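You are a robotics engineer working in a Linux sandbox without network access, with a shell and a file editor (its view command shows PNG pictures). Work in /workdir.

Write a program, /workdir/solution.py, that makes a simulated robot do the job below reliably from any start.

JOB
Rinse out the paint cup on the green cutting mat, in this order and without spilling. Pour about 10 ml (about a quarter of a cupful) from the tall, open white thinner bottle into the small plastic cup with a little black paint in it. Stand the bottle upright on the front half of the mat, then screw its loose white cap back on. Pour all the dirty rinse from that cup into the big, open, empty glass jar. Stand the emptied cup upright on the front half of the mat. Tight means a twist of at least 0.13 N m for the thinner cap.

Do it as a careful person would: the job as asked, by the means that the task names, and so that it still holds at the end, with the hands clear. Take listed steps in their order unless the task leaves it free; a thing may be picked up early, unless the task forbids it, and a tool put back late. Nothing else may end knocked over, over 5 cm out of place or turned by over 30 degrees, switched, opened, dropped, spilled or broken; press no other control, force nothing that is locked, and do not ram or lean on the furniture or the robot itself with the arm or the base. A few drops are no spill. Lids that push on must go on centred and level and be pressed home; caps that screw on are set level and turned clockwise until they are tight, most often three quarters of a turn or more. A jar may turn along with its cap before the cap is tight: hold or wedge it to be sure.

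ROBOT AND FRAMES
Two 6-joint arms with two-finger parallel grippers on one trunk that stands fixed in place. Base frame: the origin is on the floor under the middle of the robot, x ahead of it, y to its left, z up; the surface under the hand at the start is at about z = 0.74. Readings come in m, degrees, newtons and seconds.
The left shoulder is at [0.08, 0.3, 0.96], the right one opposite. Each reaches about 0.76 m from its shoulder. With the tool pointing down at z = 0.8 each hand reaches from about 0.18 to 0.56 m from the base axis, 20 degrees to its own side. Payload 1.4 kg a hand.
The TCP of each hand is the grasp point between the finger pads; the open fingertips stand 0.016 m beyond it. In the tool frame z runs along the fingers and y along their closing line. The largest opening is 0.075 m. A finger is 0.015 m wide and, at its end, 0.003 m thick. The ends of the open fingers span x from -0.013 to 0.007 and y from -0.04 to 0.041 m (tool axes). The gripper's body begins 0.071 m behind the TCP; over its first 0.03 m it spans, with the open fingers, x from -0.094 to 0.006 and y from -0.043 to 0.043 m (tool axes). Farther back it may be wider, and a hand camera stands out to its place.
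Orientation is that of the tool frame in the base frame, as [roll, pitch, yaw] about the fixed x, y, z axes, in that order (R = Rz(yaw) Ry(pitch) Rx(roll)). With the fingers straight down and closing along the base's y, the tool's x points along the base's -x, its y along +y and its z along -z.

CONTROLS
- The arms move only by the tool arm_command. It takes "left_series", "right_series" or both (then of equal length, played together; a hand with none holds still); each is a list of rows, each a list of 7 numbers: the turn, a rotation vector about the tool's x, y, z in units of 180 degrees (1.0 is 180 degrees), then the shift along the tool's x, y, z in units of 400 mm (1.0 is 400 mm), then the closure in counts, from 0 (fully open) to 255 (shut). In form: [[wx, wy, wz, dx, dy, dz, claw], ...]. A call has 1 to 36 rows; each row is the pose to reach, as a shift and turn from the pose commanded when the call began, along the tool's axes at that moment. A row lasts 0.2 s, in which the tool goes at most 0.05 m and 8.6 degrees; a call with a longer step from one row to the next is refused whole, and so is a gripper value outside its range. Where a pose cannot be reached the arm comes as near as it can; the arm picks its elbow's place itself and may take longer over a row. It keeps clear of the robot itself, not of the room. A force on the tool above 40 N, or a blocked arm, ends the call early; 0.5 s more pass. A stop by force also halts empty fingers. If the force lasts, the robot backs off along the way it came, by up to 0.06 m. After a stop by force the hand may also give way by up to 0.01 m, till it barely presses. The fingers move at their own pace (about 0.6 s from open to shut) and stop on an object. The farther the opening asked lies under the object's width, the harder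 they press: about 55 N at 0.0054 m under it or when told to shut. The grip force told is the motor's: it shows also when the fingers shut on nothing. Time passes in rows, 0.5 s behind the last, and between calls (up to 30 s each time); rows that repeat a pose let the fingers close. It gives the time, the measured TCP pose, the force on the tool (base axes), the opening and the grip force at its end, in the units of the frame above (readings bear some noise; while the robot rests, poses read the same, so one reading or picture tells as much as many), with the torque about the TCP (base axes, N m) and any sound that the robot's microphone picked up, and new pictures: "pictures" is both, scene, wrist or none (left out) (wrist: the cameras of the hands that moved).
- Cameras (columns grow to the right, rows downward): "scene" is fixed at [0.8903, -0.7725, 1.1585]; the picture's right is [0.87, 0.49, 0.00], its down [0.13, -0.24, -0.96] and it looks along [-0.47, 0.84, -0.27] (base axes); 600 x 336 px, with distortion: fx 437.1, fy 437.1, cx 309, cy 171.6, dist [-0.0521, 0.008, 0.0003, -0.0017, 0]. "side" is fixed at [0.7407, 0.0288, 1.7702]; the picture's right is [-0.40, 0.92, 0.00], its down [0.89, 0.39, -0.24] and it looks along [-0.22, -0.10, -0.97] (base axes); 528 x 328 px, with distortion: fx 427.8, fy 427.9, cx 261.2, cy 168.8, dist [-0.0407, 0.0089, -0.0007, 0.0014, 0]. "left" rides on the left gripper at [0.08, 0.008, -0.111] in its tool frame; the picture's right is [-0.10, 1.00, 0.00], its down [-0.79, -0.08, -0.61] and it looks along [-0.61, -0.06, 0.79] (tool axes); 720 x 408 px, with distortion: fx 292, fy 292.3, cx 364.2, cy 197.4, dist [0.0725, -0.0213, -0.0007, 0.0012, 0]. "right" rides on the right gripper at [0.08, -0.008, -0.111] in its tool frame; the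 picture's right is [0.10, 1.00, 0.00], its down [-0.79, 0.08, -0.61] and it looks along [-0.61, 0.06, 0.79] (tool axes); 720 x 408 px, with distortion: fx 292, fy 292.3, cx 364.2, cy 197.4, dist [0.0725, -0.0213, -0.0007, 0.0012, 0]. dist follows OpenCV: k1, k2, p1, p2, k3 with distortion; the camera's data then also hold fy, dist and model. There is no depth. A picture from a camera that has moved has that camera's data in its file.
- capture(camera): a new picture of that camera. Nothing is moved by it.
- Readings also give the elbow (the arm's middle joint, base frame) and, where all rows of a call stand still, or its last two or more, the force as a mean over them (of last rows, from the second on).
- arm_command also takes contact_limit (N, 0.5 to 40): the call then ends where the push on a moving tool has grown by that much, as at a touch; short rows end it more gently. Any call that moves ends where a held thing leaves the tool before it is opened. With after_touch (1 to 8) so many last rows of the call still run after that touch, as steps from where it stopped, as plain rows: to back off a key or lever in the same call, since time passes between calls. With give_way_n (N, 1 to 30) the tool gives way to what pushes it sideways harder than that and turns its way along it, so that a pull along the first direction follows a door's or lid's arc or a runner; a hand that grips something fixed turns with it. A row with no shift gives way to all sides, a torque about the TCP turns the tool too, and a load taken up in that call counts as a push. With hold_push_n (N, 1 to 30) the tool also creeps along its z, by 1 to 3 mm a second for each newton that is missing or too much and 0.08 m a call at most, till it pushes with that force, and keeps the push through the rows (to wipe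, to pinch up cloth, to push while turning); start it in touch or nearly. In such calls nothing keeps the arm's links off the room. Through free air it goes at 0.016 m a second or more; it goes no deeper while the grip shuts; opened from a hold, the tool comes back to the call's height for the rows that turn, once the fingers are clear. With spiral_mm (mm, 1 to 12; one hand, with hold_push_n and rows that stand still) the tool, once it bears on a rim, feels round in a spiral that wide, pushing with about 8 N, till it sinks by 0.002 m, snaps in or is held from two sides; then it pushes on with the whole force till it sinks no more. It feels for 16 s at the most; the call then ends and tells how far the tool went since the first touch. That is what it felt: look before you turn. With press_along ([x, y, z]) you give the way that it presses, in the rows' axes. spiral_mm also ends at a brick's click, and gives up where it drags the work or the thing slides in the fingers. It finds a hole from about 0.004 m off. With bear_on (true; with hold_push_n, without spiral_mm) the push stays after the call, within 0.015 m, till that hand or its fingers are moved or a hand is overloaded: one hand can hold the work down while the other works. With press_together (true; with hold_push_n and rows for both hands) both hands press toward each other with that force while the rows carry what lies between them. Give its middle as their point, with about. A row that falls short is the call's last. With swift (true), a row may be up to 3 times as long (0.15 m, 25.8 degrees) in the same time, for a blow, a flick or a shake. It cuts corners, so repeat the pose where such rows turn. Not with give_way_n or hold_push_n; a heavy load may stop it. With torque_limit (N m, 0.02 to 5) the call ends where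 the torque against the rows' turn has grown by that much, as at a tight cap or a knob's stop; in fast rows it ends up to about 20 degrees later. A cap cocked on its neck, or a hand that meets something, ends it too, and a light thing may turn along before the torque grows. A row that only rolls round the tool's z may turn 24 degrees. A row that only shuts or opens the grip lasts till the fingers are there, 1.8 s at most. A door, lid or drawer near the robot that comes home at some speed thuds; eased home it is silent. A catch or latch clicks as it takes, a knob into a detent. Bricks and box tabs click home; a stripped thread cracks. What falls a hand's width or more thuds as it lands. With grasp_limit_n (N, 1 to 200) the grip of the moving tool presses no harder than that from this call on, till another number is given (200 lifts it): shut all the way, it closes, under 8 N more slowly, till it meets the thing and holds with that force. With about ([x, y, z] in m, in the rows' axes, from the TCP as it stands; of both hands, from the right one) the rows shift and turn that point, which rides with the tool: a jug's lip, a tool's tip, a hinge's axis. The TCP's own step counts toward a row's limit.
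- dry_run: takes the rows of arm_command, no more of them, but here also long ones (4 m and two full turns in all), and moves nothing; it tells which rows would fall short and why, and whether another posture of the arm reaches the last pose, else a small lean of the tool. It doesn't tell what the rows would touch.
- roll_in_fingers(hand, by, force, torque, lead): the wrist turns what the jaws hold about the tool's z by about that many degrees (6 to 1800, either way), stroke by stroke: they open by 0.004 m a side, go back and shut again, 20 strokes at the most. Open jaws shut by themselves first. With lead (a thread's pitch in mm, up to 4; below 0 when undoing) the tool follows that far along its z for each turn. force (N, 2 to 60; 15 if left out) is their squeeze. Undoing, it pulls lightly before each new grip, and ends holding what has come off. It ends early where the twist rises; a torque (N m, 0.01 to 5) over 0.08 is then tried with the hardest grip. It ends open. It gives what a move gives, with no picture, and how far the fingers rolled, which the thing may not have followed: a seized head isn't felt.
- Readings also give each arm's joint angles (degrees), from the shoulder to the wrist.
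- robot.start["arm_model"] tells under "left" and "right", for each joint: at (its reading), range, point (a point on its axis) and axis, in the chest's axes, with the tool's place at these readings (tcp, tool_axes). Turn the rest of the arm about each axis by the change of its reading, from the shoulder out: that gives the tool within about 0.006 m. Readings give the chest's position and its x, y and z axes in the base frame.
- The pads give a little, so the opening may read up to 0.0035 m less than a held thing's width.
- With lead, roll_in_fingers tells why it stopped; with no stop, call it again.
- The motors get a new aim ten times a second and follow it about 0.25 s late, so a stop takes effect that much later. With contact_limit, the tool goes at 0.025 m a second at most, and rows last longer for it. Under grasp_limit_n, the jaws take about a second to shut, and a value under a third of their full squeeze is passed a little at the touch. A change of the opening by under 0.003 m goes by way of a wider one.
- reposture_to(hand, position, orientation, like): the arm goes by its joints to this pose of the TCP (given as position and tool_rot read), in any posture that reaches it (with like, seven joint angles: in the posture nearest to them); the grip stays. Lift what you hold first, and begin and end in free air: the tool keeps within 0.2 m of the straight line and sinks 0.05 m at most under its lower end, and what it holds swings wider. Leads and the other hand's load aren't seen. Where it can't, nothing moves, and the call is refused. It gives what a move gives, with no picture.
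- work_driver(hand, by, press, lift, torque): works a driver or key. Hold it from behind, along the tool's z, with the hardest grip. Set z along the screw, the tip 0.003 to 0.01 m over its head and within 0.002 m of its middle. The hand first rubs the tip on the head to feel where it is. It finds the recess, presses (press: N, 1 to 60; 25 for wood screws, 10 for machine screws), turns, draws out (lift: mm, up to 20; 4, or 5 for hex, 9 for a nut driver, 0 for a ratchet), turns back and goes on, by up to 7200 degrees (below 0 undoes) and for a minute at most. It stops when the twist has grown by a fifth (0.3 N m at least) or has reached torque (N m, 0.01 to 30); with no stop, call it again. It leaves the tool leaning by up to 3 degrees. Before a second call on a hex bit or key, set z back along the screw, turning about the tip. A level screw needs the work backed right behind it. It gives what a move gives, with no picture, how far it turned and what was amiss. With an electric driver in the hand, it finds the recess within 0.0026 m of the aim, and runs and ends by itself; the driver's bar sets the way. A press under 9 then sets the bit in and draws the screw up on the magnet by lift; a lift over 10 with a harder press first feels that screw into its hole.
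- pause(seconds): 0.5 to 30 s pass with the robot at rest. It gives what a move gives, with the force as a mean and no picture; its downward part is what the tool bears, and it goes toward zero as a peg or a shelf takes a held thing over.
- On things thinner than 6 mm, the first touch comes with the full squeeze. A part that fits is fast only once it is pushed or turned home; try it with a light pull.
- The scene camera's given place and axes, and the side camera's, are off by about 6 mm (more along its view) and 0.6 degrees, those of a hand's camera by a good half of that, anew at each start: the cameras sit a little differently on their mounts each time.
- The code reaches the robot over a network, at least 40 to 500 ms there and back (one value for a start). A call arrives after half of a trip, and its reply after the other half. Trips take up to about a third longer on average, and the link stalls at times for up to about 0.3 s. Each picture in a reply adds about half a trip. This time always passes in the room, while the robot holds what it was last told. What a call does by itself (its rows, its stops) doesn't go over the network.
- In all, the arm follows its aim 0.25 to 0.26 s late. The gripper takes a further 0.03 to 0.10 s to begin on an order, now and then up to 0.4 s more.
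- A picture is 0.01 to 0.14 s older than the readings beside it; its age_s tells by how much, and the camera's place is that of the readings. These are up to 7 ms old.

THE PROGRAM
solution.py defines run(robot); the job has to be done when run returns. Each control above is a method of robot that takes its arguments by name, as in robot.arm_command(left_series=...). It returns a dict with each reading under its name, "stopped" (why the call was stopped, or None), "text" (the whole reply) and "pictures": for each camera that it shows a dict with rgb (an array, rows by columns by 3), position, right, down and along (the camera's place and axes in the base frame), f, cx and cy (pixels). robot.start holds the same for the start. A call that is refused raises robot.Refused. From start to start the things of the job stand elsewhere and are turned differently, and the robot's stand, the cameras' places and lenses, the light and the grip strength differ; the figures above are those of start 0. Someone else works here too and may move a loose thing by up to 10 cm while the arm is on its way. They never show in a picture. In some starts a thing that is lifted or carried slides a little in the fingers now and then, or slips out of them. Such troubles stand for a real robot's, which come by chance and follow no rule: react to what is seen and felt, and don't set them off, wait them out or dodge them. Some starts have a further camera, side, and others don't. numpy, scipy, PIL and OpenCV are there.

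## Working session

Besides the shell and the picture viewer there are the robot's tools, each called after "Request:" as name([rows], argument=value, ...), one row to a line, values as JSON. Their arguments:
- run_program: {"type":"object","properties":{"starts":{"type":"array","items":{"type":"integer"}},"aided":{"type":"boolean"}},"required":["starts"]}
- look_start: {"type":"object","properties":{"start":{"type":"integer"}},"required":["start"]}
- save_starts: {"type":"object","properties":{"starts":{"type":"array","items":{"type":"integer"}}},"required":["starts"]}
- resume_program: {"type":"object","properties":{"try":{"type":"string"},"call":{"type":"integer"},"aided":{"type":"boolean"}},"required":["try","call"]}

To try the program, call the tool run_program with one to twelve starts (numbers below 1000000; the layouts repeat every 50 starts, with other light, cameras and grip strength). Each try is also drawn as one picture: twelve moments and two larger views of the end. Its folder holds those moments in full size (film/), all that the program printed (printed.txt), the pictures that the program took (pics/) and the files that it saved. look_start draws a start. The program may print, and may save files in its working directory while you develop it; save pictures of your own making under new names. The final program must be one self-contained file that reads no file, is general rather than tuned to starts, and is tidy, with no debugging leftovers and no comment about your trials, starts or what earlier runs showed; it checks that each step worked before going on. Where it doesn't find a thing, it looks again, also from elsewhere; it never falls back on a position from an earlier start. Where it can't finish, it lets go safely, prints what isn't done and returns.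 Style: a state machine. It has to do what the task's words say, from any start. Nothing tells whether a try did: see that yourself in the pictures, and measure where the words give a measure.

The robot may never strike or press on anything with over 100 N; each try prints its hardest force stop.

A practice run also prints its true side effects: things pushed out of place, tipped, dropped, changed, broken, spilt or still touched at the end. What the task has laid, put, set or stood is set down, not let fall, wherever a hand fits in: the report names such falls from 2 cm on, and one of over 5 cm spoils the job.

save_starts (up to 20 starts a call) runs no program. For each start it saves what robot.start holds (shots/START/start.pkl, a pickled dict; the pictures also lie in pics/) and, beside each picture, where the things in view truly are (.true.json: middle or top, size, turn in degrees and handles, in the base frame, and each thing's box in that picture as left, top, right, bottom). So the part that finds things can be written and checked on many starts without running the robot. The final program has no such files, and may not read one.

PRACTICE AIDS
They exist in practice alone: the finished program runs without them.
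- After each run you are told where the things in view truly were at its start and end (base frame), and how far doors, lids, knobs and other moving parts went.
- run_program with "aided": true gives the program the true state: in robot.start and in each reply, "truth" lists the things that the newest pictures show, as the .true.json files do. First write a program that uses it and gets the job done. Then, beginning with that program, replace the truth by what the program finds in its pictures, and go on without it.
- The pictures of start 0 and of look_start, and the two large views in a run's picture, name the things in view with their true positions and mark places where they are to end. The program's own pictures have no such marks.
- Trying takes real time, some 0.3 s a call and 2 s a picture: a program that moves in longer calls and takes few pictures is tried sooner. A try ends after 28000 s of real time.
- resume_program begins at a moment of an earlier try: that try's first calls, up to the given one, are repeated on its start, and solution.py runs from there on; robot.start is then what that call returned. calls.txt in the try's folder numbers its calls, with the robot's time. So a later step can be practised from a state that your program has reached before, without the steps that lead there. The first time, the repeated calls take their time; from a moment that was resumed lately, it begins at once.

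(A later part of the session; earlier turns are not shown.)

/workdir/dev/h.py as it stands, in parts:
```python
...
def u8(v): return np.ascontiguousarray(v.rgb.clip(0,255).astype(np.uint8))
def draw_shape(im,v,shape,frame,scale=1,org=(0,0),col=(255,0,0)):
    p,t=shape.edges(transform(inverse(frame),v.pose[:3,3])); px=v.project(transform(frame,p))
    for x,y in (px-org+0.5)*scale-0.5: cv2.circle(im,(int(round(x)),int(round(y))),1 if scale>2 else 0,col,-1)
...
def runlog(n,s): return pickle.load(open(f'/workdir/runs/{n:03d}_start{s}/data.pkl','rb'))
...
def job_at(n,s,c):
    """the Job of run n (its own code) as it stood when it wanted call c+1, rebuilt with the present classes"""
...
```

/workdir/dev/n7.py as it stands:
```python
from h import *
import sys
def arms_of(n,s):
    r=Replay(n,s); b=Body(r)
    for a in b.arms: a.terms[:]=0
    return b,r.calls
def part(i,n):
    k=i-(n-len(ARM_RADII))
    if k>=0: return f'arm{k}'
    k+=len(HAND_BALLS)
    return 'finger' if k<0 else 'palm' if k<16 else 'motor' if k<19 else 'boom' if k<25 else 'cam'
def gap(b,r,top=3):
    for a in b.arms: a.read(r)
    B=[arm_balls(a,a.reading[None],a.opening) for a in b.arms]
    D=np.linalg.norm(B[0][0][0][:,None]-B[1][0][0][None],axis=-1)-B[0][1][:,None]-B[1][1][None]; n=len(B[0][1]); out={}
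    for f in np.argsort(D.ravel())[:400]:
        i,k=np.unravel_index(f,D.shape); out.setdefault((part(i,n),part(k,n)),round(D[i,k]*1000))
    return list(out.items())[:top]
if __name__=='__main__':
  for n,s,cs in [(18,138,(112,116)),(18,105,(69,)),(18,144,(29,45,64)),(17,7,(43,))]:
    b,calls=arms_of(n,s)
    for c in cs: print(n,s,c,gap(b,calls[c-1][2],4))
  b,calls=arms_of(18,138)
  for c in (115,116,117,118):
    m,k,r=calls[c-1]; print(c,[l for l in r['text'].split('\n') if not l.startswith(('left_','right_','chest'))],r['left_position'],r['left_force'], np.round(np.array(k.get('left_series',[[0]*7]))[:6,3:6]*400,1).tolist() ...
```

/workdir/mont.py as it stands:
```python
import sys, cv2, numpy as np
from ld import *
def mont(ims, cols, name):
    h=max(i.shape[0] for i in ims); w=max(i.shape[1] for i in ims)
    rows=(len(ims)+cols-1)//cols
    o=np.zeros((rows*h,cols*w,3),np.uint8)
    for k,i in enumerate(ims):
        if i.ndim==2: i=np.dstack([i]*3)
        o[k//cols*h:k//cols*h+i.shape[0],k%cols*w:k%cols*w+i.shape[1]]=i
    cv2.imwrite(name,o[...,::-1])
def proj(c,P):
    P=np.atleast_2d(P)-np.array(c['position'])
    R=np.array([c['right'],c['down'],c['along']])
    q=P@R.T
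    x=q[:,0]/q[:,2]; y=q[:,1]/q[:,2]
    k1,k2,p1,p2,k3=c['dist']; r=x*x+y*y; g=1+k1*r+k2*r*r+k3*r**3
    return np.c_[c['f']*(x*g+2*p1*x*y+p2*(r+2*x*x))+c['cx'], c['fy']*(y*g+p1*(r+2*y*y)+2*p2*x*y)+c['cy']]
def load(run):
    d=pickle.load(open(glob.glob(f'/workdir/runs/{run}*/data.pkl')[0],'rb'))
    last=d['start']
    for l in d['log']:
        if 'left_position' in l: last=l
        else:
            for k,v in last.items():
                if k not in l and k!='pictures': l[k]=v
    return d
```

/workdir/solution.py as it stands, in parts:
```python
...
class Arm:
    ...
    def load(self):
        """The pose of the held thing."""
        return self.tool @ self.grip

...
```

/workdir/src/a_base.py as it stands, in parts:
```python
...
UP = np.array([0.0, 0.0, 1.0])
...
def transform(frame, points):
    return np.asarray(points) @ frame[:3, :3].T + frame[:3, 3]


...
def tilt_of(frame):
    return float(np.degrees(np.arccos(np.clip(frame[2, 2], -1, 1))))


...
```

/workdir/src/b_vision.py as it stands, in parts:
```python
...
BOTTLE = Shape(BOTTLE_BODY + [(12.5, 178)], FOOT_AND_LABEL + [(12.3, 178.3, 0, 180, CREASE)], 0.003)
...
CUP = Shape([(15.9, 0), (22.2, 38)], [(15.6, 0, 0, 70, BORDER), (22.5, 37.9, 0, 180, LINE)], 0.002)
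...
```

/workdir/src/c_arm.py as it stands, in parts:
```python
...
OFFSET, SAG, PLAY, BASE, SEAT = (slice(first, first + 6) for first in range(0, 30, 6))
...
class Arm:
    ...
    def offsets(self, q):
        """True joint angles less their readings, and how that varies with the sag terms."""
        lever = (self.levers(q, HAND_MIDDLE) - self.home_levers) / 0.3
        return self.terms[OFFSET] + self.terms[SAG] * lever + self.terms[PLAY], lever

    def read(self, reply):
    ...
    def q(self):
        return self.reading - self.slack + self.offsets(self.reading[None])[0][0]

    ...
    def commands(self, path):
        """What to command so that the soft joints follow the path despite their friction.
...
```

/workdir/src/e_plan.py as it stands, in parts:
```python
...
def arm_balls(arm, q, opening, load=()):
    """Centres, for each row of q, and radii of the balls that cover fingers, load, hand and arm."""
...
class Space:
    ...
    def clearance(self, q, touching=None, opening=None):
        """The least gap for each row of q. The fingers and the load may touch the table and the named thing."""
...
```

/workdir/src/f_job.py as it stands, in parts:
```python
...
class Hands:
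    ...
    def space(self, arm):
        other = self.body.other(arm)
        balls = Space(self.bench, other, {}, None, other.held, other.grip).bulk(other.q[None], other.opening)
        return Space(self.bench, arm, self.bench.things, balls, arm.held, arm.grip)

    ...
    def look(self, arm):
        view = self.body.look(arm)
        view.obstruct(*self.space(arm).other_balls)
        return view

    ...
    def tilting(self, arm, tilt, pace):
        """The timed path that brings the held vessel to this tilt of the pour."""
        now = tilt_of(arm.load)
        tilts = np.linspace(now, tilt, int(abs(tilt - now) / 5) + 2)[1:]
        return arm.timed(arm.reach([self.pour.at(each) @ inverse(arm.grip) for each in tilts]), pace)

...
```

View /workdir/v/a.png

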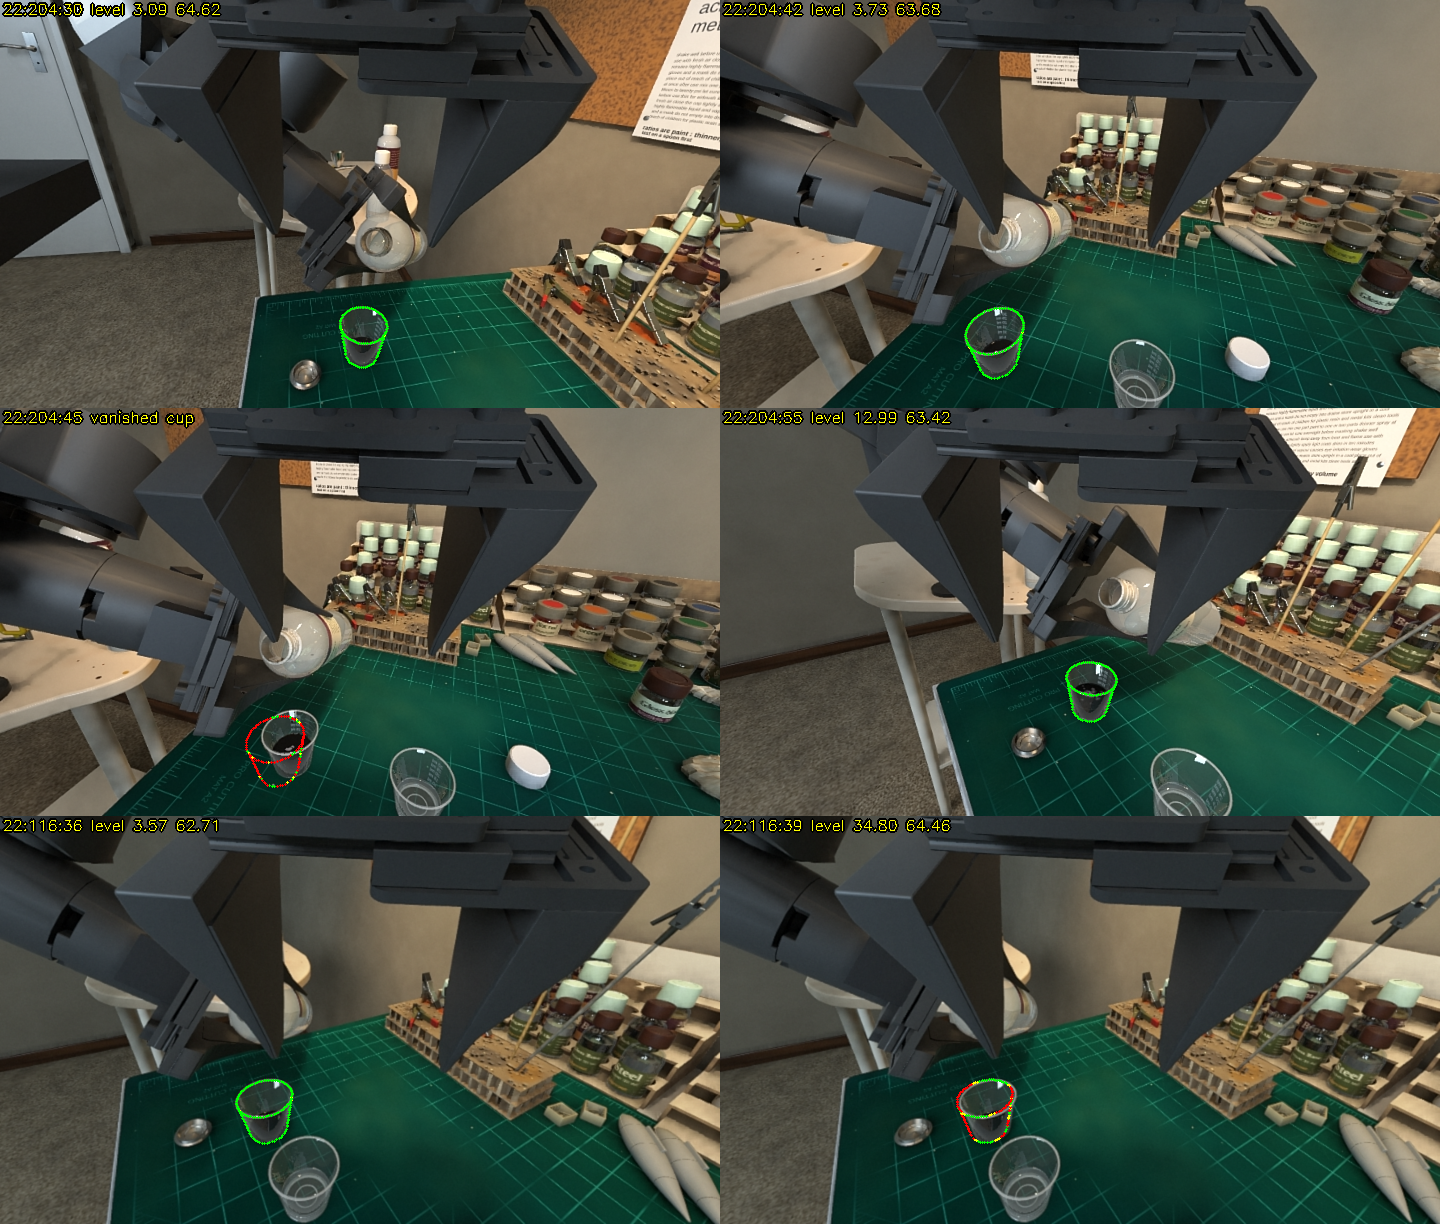

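```bash
cd /workdir/dev; cat > q9.py <<'EOF'
from n7 import *
for s,cs in ((204,range(84,91)),(116,range(76,83))):
    C=runlog(22,s)['calls']
    for c in cs:
        m,k,r=C[c-1]
        if m=='arm_command': print(s,c,r['time'],[x for x in k if 'series' in x],len(list(k.values())[0]),r['right_joint angles'],r['right_force'],r['left_joint angles'],[l[:200] for l in r['text'].split('\n') if not l.startswith(('left_','right_','chest','time'))])
        else: print(s,c,m,r.get('text','')[:100] if m=='dry_run' else '')
for s,c,t in ((204,59,85.5),(204,87,84.5),(116,79,83.5),(116,51,84.3)):
    j=job_at(22,s,c); b=j.body; p=j.tilting(b.left,t,0.5)
    A=arm_balls(b.left,p,0.06); B=arm_balls(b.right,b.right.q[None],b.right.opening); n=len(B[1])
    D=np.linalg.norm(A[0][:,:,None]-B[0][0],axis=-1)-A[1][:,None]-B[1]; out={}
    for f in np.argsort(D.ravel())[:3000]:
        r,i,k=np.unravel_index(f,D.shape); out.setdefault((part(i,n),part(k,n)),(int(r),round(D[r,i,k]*1000)))
    print(s,c,len(p),list(out.items())[:4],(j.space(b.left).clearance(p,'cup')*1000).round(),np.degrees(p[[0,-1]]).round(),np.degrees(b.right.terms[OFFSET]).round(1))
EOF
python3 q9.py 2>&1 | cut -c1-420
```

```text
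204 84 147.1 ['right_series'] 16 [38.4, 59.4, 0.0, 31.0, 67.4, 97.7, 25.0] [-9.6, -9.0, -4.0] [11.9, 42.6, 0.0, 112.4, -34.1, 50.2, -99.1] ["right joints allow a turn about the tool's z of: [90.0, -140.0]"]
204 85 capture 
204 86 capture 
204 87 capture 
204 88 dry_run every row is in reach
204 89 153.5 ['left_series'] 23 [38.4, 59.4, 0.0, 30.9, 67.4, 97.7, 25.0] [-6.1, -5.7, -2.2] [11.5, 42.9, 0.0, 112.5, -34.7, 50.2, -99.6] ["left joints allow a turn about the tool's z of: [10.0, -220.0]"]
204 90 capture 
116 76 162.8 ['right_series'] 16 [27.6, 59.7, 0.0, 34.2, 64.0, 79.5, -23.3] [-1.7, -0.8, 1.0] [26.4, 38.9, 0.0, 113.3, -23.8, 100.1, -71.9] ["right joints allow a turn about the tool's z of: [140.0, -90.0]"]
116 77 capture 
116 78 capture 
116 79 capture 
116 80 dry_run every row is in reach
116 81 169.9 ['left_series'] 25 [27.7, 59.7, 0.0, 34.2, 64.0, 79.5, -23.3] [-2.4, -1.4, 0.6] [27.0, 39.5, 0.0, 111.8, -22.6, 103.5, -71.6] ["left joints allow a turn about the tool's z of: [40.0, -190.0]"]
116 82 capture 
204 59 11 [(('arm0', 'finger'), (10, 20)), (('arm0', 'palm'), (2, 37)), (('arm1', 'finger'), (2, 52)), (('motor', 'finger'), (4, 62))] [32. 29. 23. 21. 22. 24. 24. 23. 18. 16. 14.] [[ 21.  34. 122. -28.  94. -75.]
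 [ 27.  47. 122. -47. 114. -88.]] [ 0.3  0.7 -0.1 -1.3  1.7 -1.4]
204 87 9 [(('finger', 'finger'), (2, 23)), (('palm', 'finger'), (0, 27)), (('motor', 'finger'), (0, 66)), (('arm0', 'finger'), (0, 70))] [18. 18. 18. 19. 20. 20. 20. 20. 20.] [[  12.   43.  113.  -32.   49.  -98.]
 [  12.   56.  117.  -63.   53. -105.]] [ 0.3  0.7  0.4 -1.6  1.7 -1.3]
116 79 10 [(('arm0', 'finger'), (2, 44)), (('palm', 'finger'), (2, 44)), (('finger', 'finger'), (2, 46)), (('arm0', 'palm'), (2, 56))] [35. 37. 39. 39. 39. 36. 28. 22. 19. 18.] [[ 26.  40. 113. -26.  99. -68.]
 [ 31.  51. 111. -38. 116. -81.]] [-0.   0.8  0.3  0.8 -0.  -1.2]
116 51 10 [(('arm0', 'finger'), (5, 20)), (('palm', 'finger'), (2, 31)), (('arm0', 'palm'), (4, 33)), (('finger', 'finger'), (2, 35))] [32. 32. 26. 22. 20. 20. 21. 21. 22. 21.] [[ 21.  40. 102.  -3.  81. -84.]
 [ 27.  46. 106. -18. 102. -93.]] [-0.   0.7  0.3  0.8 -0.1 -1.2]
```

```bash
cd /workdir; sed -n 49,64p runs/022_start204/log.txt | cut -c1-140; sed -n 12,48p runs/022_start116/log.txt | cut -c1-140; sed -n 1,3p runs/022_start204/log.txt
```

```text
48 c94 STATE survey 39.59
49 c103 things cap [590.5 -89.6] spare cup [527.3 -4.0] jar [460.2 -200.3] cup [530.2 105.3]
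50 c103 STATE pour_thinner 45.54
51 c109 grip bottle 0.67 58.80 [0.15 -0.06 0.04 0.01 -0.02 -0.02] [0.67 0.67 0.68 0.47 0.47 0.42 0.37]
52 c112 grip bottle 0.67 58.80 [-0.04 -0.01 0.24 0.01 -0.06 -0.02] [0.67 0.67 0.67 0.45 0.39 0.38 0.38]
53 c115 confirm cup True 0.94 [0.37 0.36 -0.01]
54 c115 pour (-172.48521279766138, 151.37950905359025, 0) 3.65
55 c116 level 12.99 63.42
56 c121 grip bottle 0.66 58.80 [-2.4 -0.1 8.5 0.0 -4.2 -0.1] [0.66 0.66 0.66 0.45 0.46 0.39 0.40]
57 c121 STATE stand_bottle 62.49
58 c122 site bottle [452.0 -9.0]
59 c125 grip bottle 0.64 58.80 [-0.10 0.00 0.15 0.01 -0.19 -0.01] [0.64 0.65 0.65 0.45 0.40 0.35 0.35]
60 c127 down [-1.3 -0.9 6.1] 0.16 [-1.3 2.2 -1.3]
61 c129 down [0.7 -1.9 1.4] 0.32 [0.00 -0.70 0.80]
62 c131 down [1.5 -2.2 0.7] 0.76 [-2.1 0.5 3.5]
63 c135 confirm bottle True 0.59 [0.29 -0.15 0.37]
11 c25 grasped bottle 59.40
12 c28 grip bottle 0.57 59.40 [-0.6 -0.3 -1.0 0.1 0.2 -0.2] [0.57 0.57 0.57 0.37 0.34 0.30 0.32]
13 c29 STATE pour_thinner 41.95
14 c35 grip bottle 0.69 58.70 [4.2 0.0 2.0 -0.0 -1.9 0.1] [0.69 0.69 0.69 0.69 0.46 0.44 0.43]
15 c38 grip bottle 0.73 58.70 [0.67 0.01 -0.55 0.02 0.23 -0.06] [0.73 0.73 0.73 0.49 0.45 0.48 0.42]
16 c41 confirm cup True 0.93 [0.24 -0.49 0.05]
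17 c41 pour (-125.95108556360881, 113.1412895768486, 0) 3.89
18 c42 level 3.49 63.80
19 c43 grip bottle 0.73 58.70 [0.04 0.01 -0.04 -0.00 0.01 0.00] [0.73 0.73 0.73 0.50 0.47 0.48 0.43]
20 c43 splash 83.50 0
21 c46 level 4.13 64.52
22 c47 grip bottle 0.73 58.70 [-0.14 -0.07 0.09 0.01 -0.08 -0.03] [0.73 0.73 0.73 0.49 0.47 0.48 0.42]
23 c47 splash 83.81 0
24 c50 level 3.41 64.54
25 c51 grip bottle 0.73 58.70 [-1.8 -0.1 5.5 0.0 -3.1 -0.1] [0.73 0.73 0.73 0.53 0.48 0.48 0.39]
26 c51 splash 84.30 0
27 c52 SETBACK the arms would meet
28 c52 STATE recover 47.22
29 c56 STATE survey 49.18
30 c65 things cap [589.2 -87.0] cup [520.6 74.8] spare cup [525.9 -1.6] jar [472.6 -216.7]
31 c65 STATE pour_thinner 55.20
32 c71 grip bottle 0.62 58.70 [-0.64 0.12 0.78 -0.04 -0.51 0.10] [0.62 0.62 0.62 0.45 0.39 0.42 0.33]
33 c74 grip bottle 0.67 58.70 [-1.2 -0.1 4.3 0.0 -2.4 -0.1] [0.67 0.67 0.67 0.46 0.44 0.43 0.36]
34 c77 confirm cup True 0.93 [0.70 0.27 0.07]
35 c77 pour (-116.05445494125226, 128.18157154616637, 0) 3.89
36 c78 level 3.57 62.71
37 c79 grip bottle 0.67 58.70 [-0.21 -0.05 0.33 0.01 -0.19 -0.02] [0.67 0.67 0.67 0.47 0.44 0.43 0.37]
38 c79 splash 83.50 0
39 c82 level 34.80 64.46
40 c87 grip bottle 0.60 58.70 [-4.3 0.1 8.9 -0.0 -5.1 0.0] [0.60 0.61 0.61 0.36 0.36 0.30 0.24]
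41 c87 STATE stand_bottle 63.62
42 c88 site bottle [452.0 -20.0]
43 c91 grip bottle 0.64 58.70 [0.03 0.05 -0.07 -0.01 -0.10 0.02] [0.64 0.64 0.64 0.38 0.38 0.38 0.38]
44 c93 down [-0.5 0.9 7.8] 0.33 [0.1 0.8 1.4]
45 c95 down [0.8 -0.9 1.1] 0.39 [0.2 0.4 1.4]
46 c97 down [1.7 -1.9 0.3] 0.63 [-2.3 1.1 3.2]
47 c101 confirm bottle True 0.67 [-0.55 -0.37 0.54]
0 c0 STATE first_survey 0.50
1 c4 things bottle [627.8 -10.4] cap [590.3 -89.6] cup [520.8 113.8] spare cup [527.2 -3.8] jar [459.9 -200.3]
2 c8 STATE measure_paint 10.96
```

```bash
cd /workdir/dev; pkill -STOP -f p2.py; grep -h "grip bottle" ../runs/018_start116/log.txt | cut -c1-80 | awk '{print $2,$11}' | tr '\n' ' '; python3 - <<'EOF'
import pickle
C=pickle.load(open('/workdir/runs/022_start204/data.pkl','rb'))['calls']
rows=C[88][1]['left_series']
open('/workdir/solution.py','w').write(f'''
import numpy as np, pickle
from scipy.spatial.transform import Rotation as R
rows={rows!r}
def T(r):
    M=np.eye(4); M[:3,:3]=R.from_rotvec(np.array(r[:3])*np.pi).as_matrix(); M[:3,3]=np.array(r[3:6])*0.4; return M
def rel(a,b):
    base=np.linalg.inv(T(rows[a-1])) if a else np.eye(4)
    return [[*map(float,R.from_matrix((base@T(r))[:3,:3]).as_rotvec()/np.pi),*map(float,(base@T(r))[:3,3]/0.4),r[6]] for r in rows[a:b]]
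def run(robot):
    out=[]
    for a,b in ((0,7),(7,11),(11,23)):
        r=robot.arm_command(left_series=rel(a,b),pictures="both"); print(r["left_joint angles"],r["left_force"],r["left_position"]); out.append(r)
        r["pictures"].update(robot.capture(camera="right")["pictures"])
    pickle.dump(out,open("o.pkl","wb"))
''')
EOF
```

```text
c17 -0.1 c22 0.20 c24 0.18 c28 -0.02 c31 -0.04 c34 0.11 c37 -0.06 c40 0.02 c43 -0.03 c46 -0.19 c49 -4.0 c52 -0.27 c55 -0.03 c60 -0.6 c63 -0.16 
```

Request:
resume_program(try="022_start204", call=88)

```text
start 204: the program ran to its end; ended at 156 s after 6 calls; force stops 0; side effects: thinner tipped; thinner is still touched; picture: runs/023_start204/film.png
truly, at the start (base frame, m): thinner bottle middle [0.627, -0.011, 0.831], turned -58.0 degrees; paint cup middle [0.52, 0.113, 0.761], turned -80.0 degrees; green cutting mat top [0.54, -0.1, 0.742], turned -90.0 degrees; waste jar middle [0.459, -0.201, 0.788], turned 3.0 degrees; spare airbrush middle [0.516, 0.452, 0.829], turned -68.0 degrees; spare airbrush middle [0.548, -0.418, 0.82], turned 162.0 degrees; spare airbrush holder middle [0.517, 0.438, 0.793], turned -90.0 degrees; pipette middle [0.535, -0.143, 0.746], turned 88.0 degrees; spare airbrush middle [0.595, -0.418, 0.82], turned 162.0 degrees; bottle cap middle [0.622, 0.414, 0.868], turned -90.0 degrees; airbrush cup lid middle [0.464, 0.098, 0.745], turned -90.0 degrees; water bottle middle [0.622, 0.414, 0.807], turned -90.0 degrees; cotton wad middle [0.625, -0.256, 0.75]; spare airbrush middle [0.646, -0.418, 0.82], turned 162.0 degrees; bottle cap middle [0.65, 0.465, 0.908], turned -82.0 degrees; paint cap middle [0.677, -0.361, 0.788], turned -142.0 degrees
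truly, at the end (base frame, m): thinner bottle middle [0.612, 0.123, 0.82], turned -77.0 degrees; paint cup middle [0.529, 0.108, 0.761], turned -79.0 degrees; green cutting mat top [0.54, -0.1, 0.742], turned -90.0 degrees; waste jar middle [0.459, -0.201, 0.788], turned 3.0 degrees; red clamp lever middle [0.74, 0.13, 0.783], turned to -0.0 degrees (shut 0.0, open 40.0); airbrush cup lid middle [0.464, 0.098, 0.745], turned -90.0 degrees; thinner cup middle [0.526, -0.005, 0.761], turned -130.0 degrees; spring clamp middle [0.754, 0.121, 0.783], turned 152.0 degrees; clip stick middle [0.754, 0.059, 0.852], turned -90.0 degrees; grey clamp lever middle [0.781, 0.1, 0.8], turned to -0.0 degrees (shut 0.0, open 40.0); spring clamp middle [0.781, 0.115, 0.793], turned -90.0 degrees; cardboard block middle [0.766, 0.074, 0.76], turned -90.0 degrees; grey clamp lever middle [0.791, 0.155, 0.8], turned to -0.0 degrees (shut 0.0, open 40.0); spring clamp middle [0.792, 0.085, 0.793], turned -90.0 degrees; beige stick's clip lever middle [0.754, 0.052, 0.936], turned to -0.0 degrees (shut 0.0, open 20.0); spring clamp middle [0.791, 0.169, 0.793], turned -90.0 degrees
truly, parts that move: beige stick's clip lever turns from 0 (shut) to 20 (open) degrees: -0 at the start, -0 to -0 on the way, -0 at the end; red clamp lever turns from 0 (shut) to 40 (open) degrees: -0 at the start, -0 to -0 on the way, -0 at the end; grey clamp lever turns from 0 (shut) to 40 (open) degrees: -0 at the start, -0 to -0 on the way, -0 at the end; grey clamp lever turns from 0 (shut) to 40 (open) degrees: -0 at the start, -0 to -0 on the way, -0 at the end; grey clamp lever turns from 0 (shut) to 40 (open) degrees: -0 at the start, -0 to -0 on the way, -0 at the end; silver stick's clip lever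 turns from 0 (shut) to 20 (open) degrees: -0 at the start, -0 to -0 on the way, -0 at the end; grey clamp lever turns from 0 (shut) to 40 (open) degrees: -0 at the start, -0 to -0 on the way, -0 at the end
[12.8, 53.4, 0.0, 115.9, -63.3, 53.6, -105.2] [-0.1, 0.6, 2.9] [0.5955, 0.1125, 0.8349]
[12.9, 55.0, 0.0, 116.1, -69.0, 53.6, -106.0] [0.3, 1.5, 5.0] [0.5949, 0.111, 0.8414]
[11.7, 43.2, 0.0, 112.7, -35.9, 50.5, -99.2] [0.2, -0.7, -3.6] [0.5921, 0.1158, 0.8444]
```

```bash
cd /workdir/dev; cat > q10.py <<'EOF'
from h import *
O=pickle.load(open('/workdir/runs/023_start204/o.pkl','rb')); j=job_at(22,204,87); b=j.body; L=b.left; ims=[]
p=j.tilting(L,84.46,0.5); print(np.degrees(p-L.offsets(p)[0]).round(1)[[0,-3,-2,-1]]); print('cmd',np.degrees(L.command).round(1),'read',np.degrees(L.reading).round(1)); print(np.degrees(L.commands(p)).round(1)[[0,-1]])
for r in O:
    for a in b.arms: a.read(r)
    v=b.look(b.right,r['pictures']['right']); w=b.look(L,r['pictures']['left'])
    print(tilt_of(L.load),transform(L.load,BOTTLE.height*UP)-j.bench.things['cup'][:3,3],w.on_grid)
    for x in (v,w):
        im=u8(x); draw_shape(im,x,BOTTLE,L.load); draw_shape(im,x,CUP,j.bench.things['cup']); ims.append(im[::-1,::-1])
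mont(ims,2,'/workdir/v/a.png')
C=runlog(22,204)['calls']
for c in (74,75,76,77,78,79,80,81,82): 
    m,k,r=C[c-1]
    if m=='arm_command': print(c,r['left_joint angles'],[l[:200] for l in r['text'].split('\n') if not l.startswith(('left_','right_','chest','time'))])
EOF
rm -f ../v/a.png; python3 q10.py
```

```text
[[  11.8   43.   112.8  -35.7   50.4  -99.4]
 [  12.5   54.2  116.6  -62.8   53.8 -105.5]
 [  12.6   55.4  116.7  -65.5   54.1 -106.2]
 [  12.7   56.   116.8  -66.9   54.3 -106.6]]
cmd [  12.    42.4  112.3  -36.3   50.1 -100.6] read [ 11.9  42.5 112.4 -34.1  50.2 -99.1]
[[  11.5   42.8  112.6  -37.6   50.2 -100.9]
 [  13.    55.8  116.7  -69.    54.4 -108.2]]
83.32511575657351 [ 0.01297293 -0.00088817  0.08551779] True
87.6097278294202 [ 0.01271453 -0.00230243  0.08671844] True
64.49645531850078 [0.01062581 0.00025502 0.11769223] True
75 [8.7, 52.0, 0.0, 56.5, 64.2, 32.5, -87.9] ["left joints allow a turn about the tool's z of: [20.0, -50.0]"]
78 [10.1, 36.0, 0.0, 89.9, 17.5, 41.8, -91.6] ["left joints allow a turn about the tool's z of: [20.0, -210.0]"]
81 [11.8, 42.6, 0.0, 112.4, -34.1, 50.2, -99.1] ["left joints allow a turn about the tool's z of: [10.0, -220.0]"]
```

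View /workdir/v/a.png

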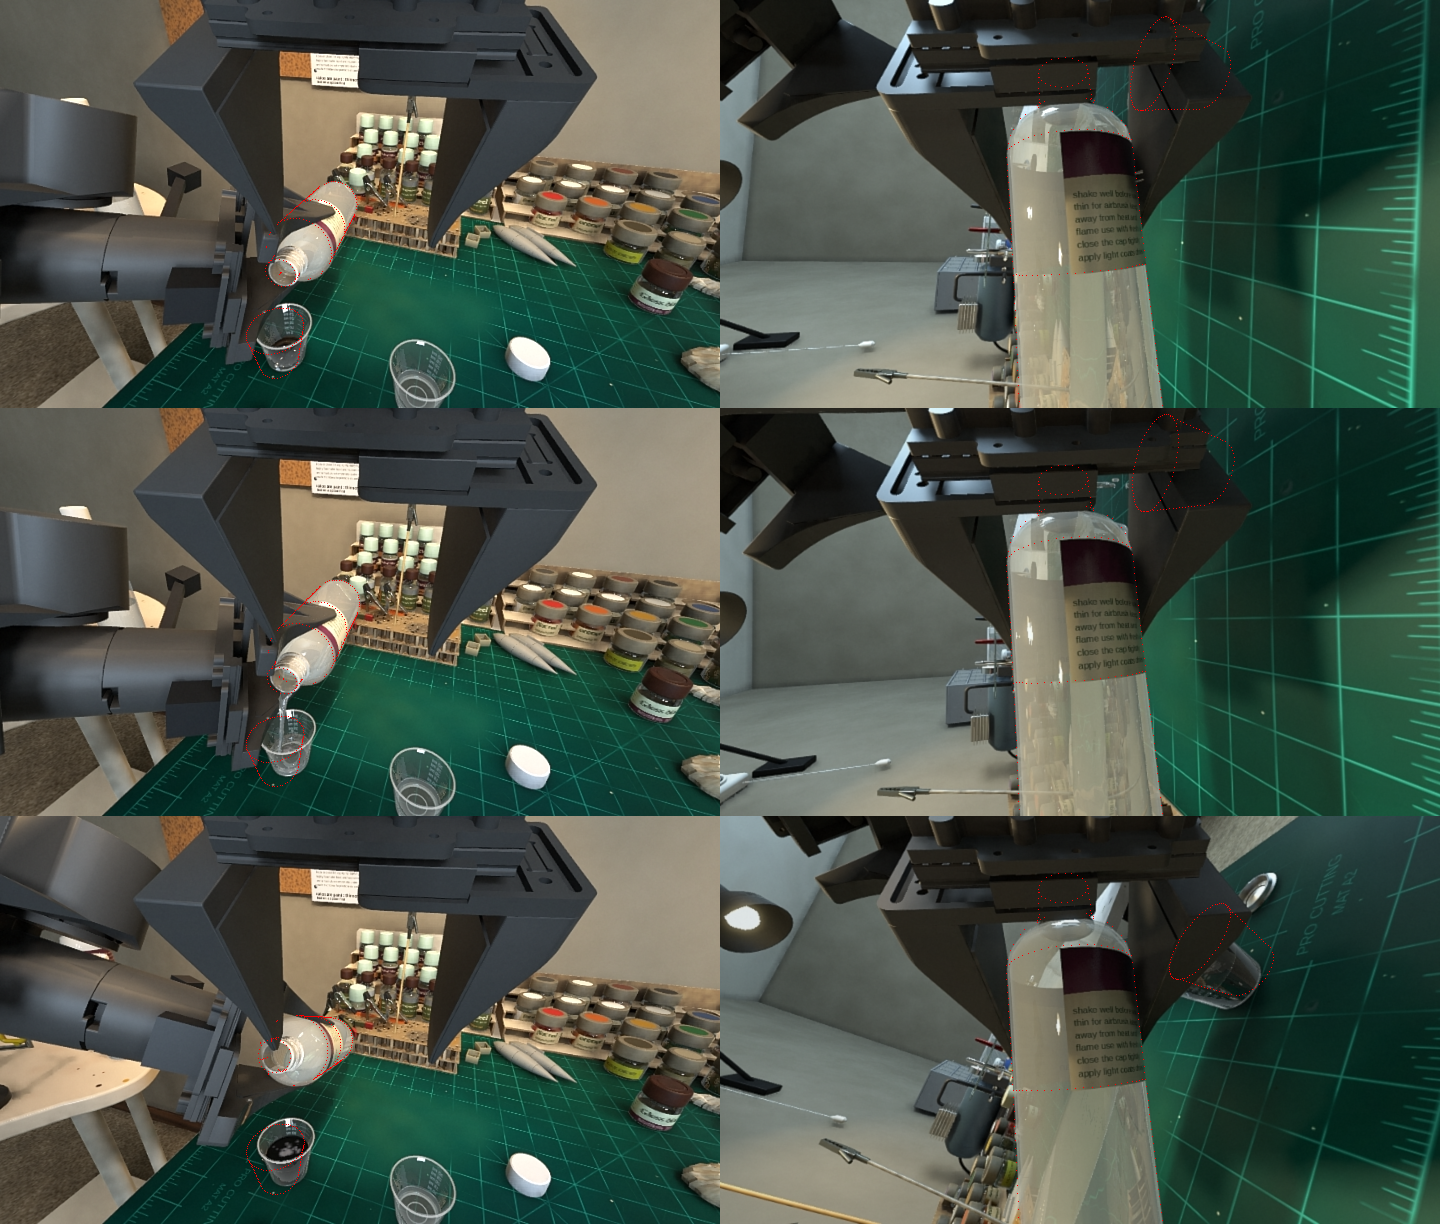

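```bash
cd /workdir/dev; python3 - <<'EOF'
import pickle
for s in (120,245):
    C=pickle.load(open(f'/workdir/runs/022_start{s}/data.pkl','rb'))['calls']
    for k,(m,a,r) in enumerate(C):
        if 'out of reach' in r.get('text',''):
            print(s,k+1,C[k-1][2]['text'][:300]); print([l[:300] for l in r['text'].split('\n') if not l.startswith(('left_','right_','chest','time'))],r['left_joint angles'],r['left_position'],r['left_elbow'],len(a['left_series']))
            p=[c[2] for c in C[:k] if c[0]=='arm_command'][-1]; print(p['left_joint angles'],p['left_position'])
EOF
sed -n 10,100p ../src/b_vision.py
```

```text
120 232 left hand would fall short: row 5, 6, 7, 8, 9, 10, 11, 12, 13, 14, 15, 16, 17 (row 5: the arm would meet the robot's body; short by 0.023 m and 2.0 degrees; another posture of the arm reaches the last pose)
["left hand out of reach, approached as far as the arm can: row 4 (row 4: the arm would meet the robot's body; short by 0.003 m and 0.0 degrees)", "left joints allow a turn about the tool's z of: [120.0, 0.0]"] [56.2, 7.9, 0.0, 164.7, -60.7, 119.5, 13.5] [0.3094, 0.0593, 0.8629] [0.0911, 0.2531, 1.2219] 19
[61.0, 36.4, 0.0, 149.0, -77.6, 129.2, 14.2] [0.3387, -0.003, 0.8183]
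245 240 left hand would fall short: row 6, 7, 8, 9, 10, 11, 12, 13 (row 6: the arm would meet the robot's body; short by 0.006 m and 1.0 degrees; another posture of the arm reaches the last pose)
["left hand out of reach, approached as far as the arm can: row 6 (row 6: the arm would meet the robot's body; short by 0.004 m and 0.0 degrees)", "left joints allow a turn about the tool's z of: [130.0, 0.0]"] [46.9, -8.4, 0.0, 167.4, -43.0, 109.4, 7.5] [0.3116, 0.1035, 0.8726] [0.0471, 0.3138, 1.221] 19
[57.8, 37.7, 0.0, 148.1, -74.8, 126.8, 11.4] [0.3513, 0.0116, 0.8027]

class View:
    """One picture with the camera's model and pose."""

    def __init__(self, picture):
        self.rgb = np.asarray(picture["rgb"], np.float32)
        self.matrix = np.array([[picture["f"], 0, picture["cx"]],
                                [0, picture.get("fy", picture["f"]), picture["cy"]], [0, 0, 1.0]])
        self.distortion = np.asarray(picture.get("dist", np.zeros(5)), float)
        axes = np.array([picture["right"], picture["down"], picture["along"]]).T
        self.pose = pose(Rotation.from_matrix(axes).as_matrix(), picture["position"] - TABLE_HEIGHT * UP)
        self.smooth = cv2.GaussianBlur(self.rgb, (0, 0), 0.8)
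        # Red over green is low on the mat and on its lines, and high on all else, even on glass.
        red, green, blue = cv2.split(self.smooth)
        self.pale = np.minimum(red / (green + 3), 1)
        self.mat = ((self.pale < 0.62) & (green > 0.9 * blue) & (green > 15)).astype(np.float32)
        self.tool, self.opening = None, FULL_OPENING
        self.hand_mask = np.zeros(self.pale.shape, np.float32)
        self.free_depth = np.full(self.pale.shape, 9, np.float32)
        self.on_grid = False

    def project(self, points):
        local = (np.asarray(points) - self.pose[:3, 3]) @ self.pose[:3, :3]
        depth = np.maximum(local[..., 2], 1e-3)
        x, y = local[..., 0] / depth, local[..., 1] / depth
        k1, k2, p1, p2, k3 = self.distortion
        xc, yc = np.clip(x, -1.4, 1.4), np.clip(y, -1.0, 1.0)
        r2 = xc * xc + yc * yc
        gain = 1 + r2 * (k1 + r2 * (k2 + r2 * k3))
        u = x * gain + 2 * p1 * xc * yc + p2 * (r2 + 2 * xc * xc)
        v = y * gain + 2 * p2 * xc * yc + p1 * (r2 + 2 * yc * yc)
        return np.stack([u, v], -1) * self.matrix.diagonal()[:2] + self.matrix[:2, 2]

    def rays(self, pixels):
        """Lines of sight in the camera's own axes."""
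        flat = cv2.undistortPointsIter(np.asarray(pixels, float).reshape(-1, 1, 2), self.matrix,
                                       self.distortion, None, None, (3, 20, 1e-6)).reshape(-1, 2)
        return np.column_stack([flat, np.ones(len(flat))])

    @staticmethod
    def sample(image, pixels, outside=None):
        lead = pixels.shape[:-1]
        flat = np.clip(pixels.reshape(-1, 2), -1e4, 1e4).astype(np.float32)
        padded = np.zeros((len(flat) // 1024 + 1, 1024, 2), np.float32)
        padded.reshape(-1, 2)[:len(flat)] = flat
        border = cv2.BORDER_REPLICATE if outside is None else cv2.BORDER_CONSTANT
        values = cv2.remap(image, padded, None, cv2.INTER_LINEAR, borderMode=border, borderValue=outside or 0)
        return values.reshape((-1,) + image.shape[2:])[:len(flat)].reshape(lead + image.shape[2:])

    def silhouette(self, clouds):
        """The part of the picture that the hulls of these clouds of points cover, with a margin."""
        mask = np.zeros(self.pale.shape, np.uint8)
        for cloud in clouds:
            pixels = np.clip(self.project(cloud), -5000, 5000)
            cv2.fillConvexPoly(mask, cv2.convexHull(pixels.round().astype(np.int32)), 1)
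        return cv2.dilate(mask, np.ones((7, 7), np.uint8)).astype(np.float32)

    def attach(self, tool, opening):
        """Marks where the camera's own fingers (1) and palm (2) cover the picture."""
        self.tool, self.opening = tool, opening
        fingers = [[(x, side * (opening / 2 + y), z) for z, back, thick in pair
                    for x in (FINGER_FRONT, back) for y in (0, thick)]
                   for side in (-1, 1) for pair in zip(FINGER_SECTIONS, FINGER_SECTIONS[1:])]
        palm = [list(itertools.product((FINGER_FRONT, -0.094), (-0.05, 0.05), (PALM_Z, -0.11)))]
        self.hand_mask = np.maximum(self.silhouette(transform(tool, fingers)),
                                    2 * self.silhouette(transform(tool, palm)))

    def obstruct(self, centres, radii):
        """Marks that nothing behind these balls can be seen."""
        depths = (centres - self.pose[:3, 3]) @ self.pose[:3, 2]
        pixels = np.clip(self.project(centres), -5000, 5000).round().astype(int).tolist()
        for k in np.argsort(-depths)[:np.sum(depths > 0.05)]:
            size = int(self.matrix[0, 0] * (radii[k] + 0.005) / depths[k])
            cv2.circle(self.free_depth, pixels[k], size, float(depths[k]), -1)

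    def at(self, image, points):
        return self.sample(image, self.project(points))

    def sees(self, points):
        """Which of the points are in the picture and not behind a hand."""
        pixels = self.project(points)
        cover = self.sample(self.hand_mask, pixels, outside=2)
        if self.tool is None:
            return cover < 0.1
        between = np.abs((points - self.tool[:3, 3]) @ self.tool[:3, 1]) < self.opening / 2 + 0.002
        depths = (points - self.pose[:3, 3]) @ self.pose[:3, 2]
        return (cover < np.where(between, 1.1, 0.1)) & (depths < self.sample(self.free_depth, pixels))


# --------------------------------------------------------------------------- the mat's grid
```

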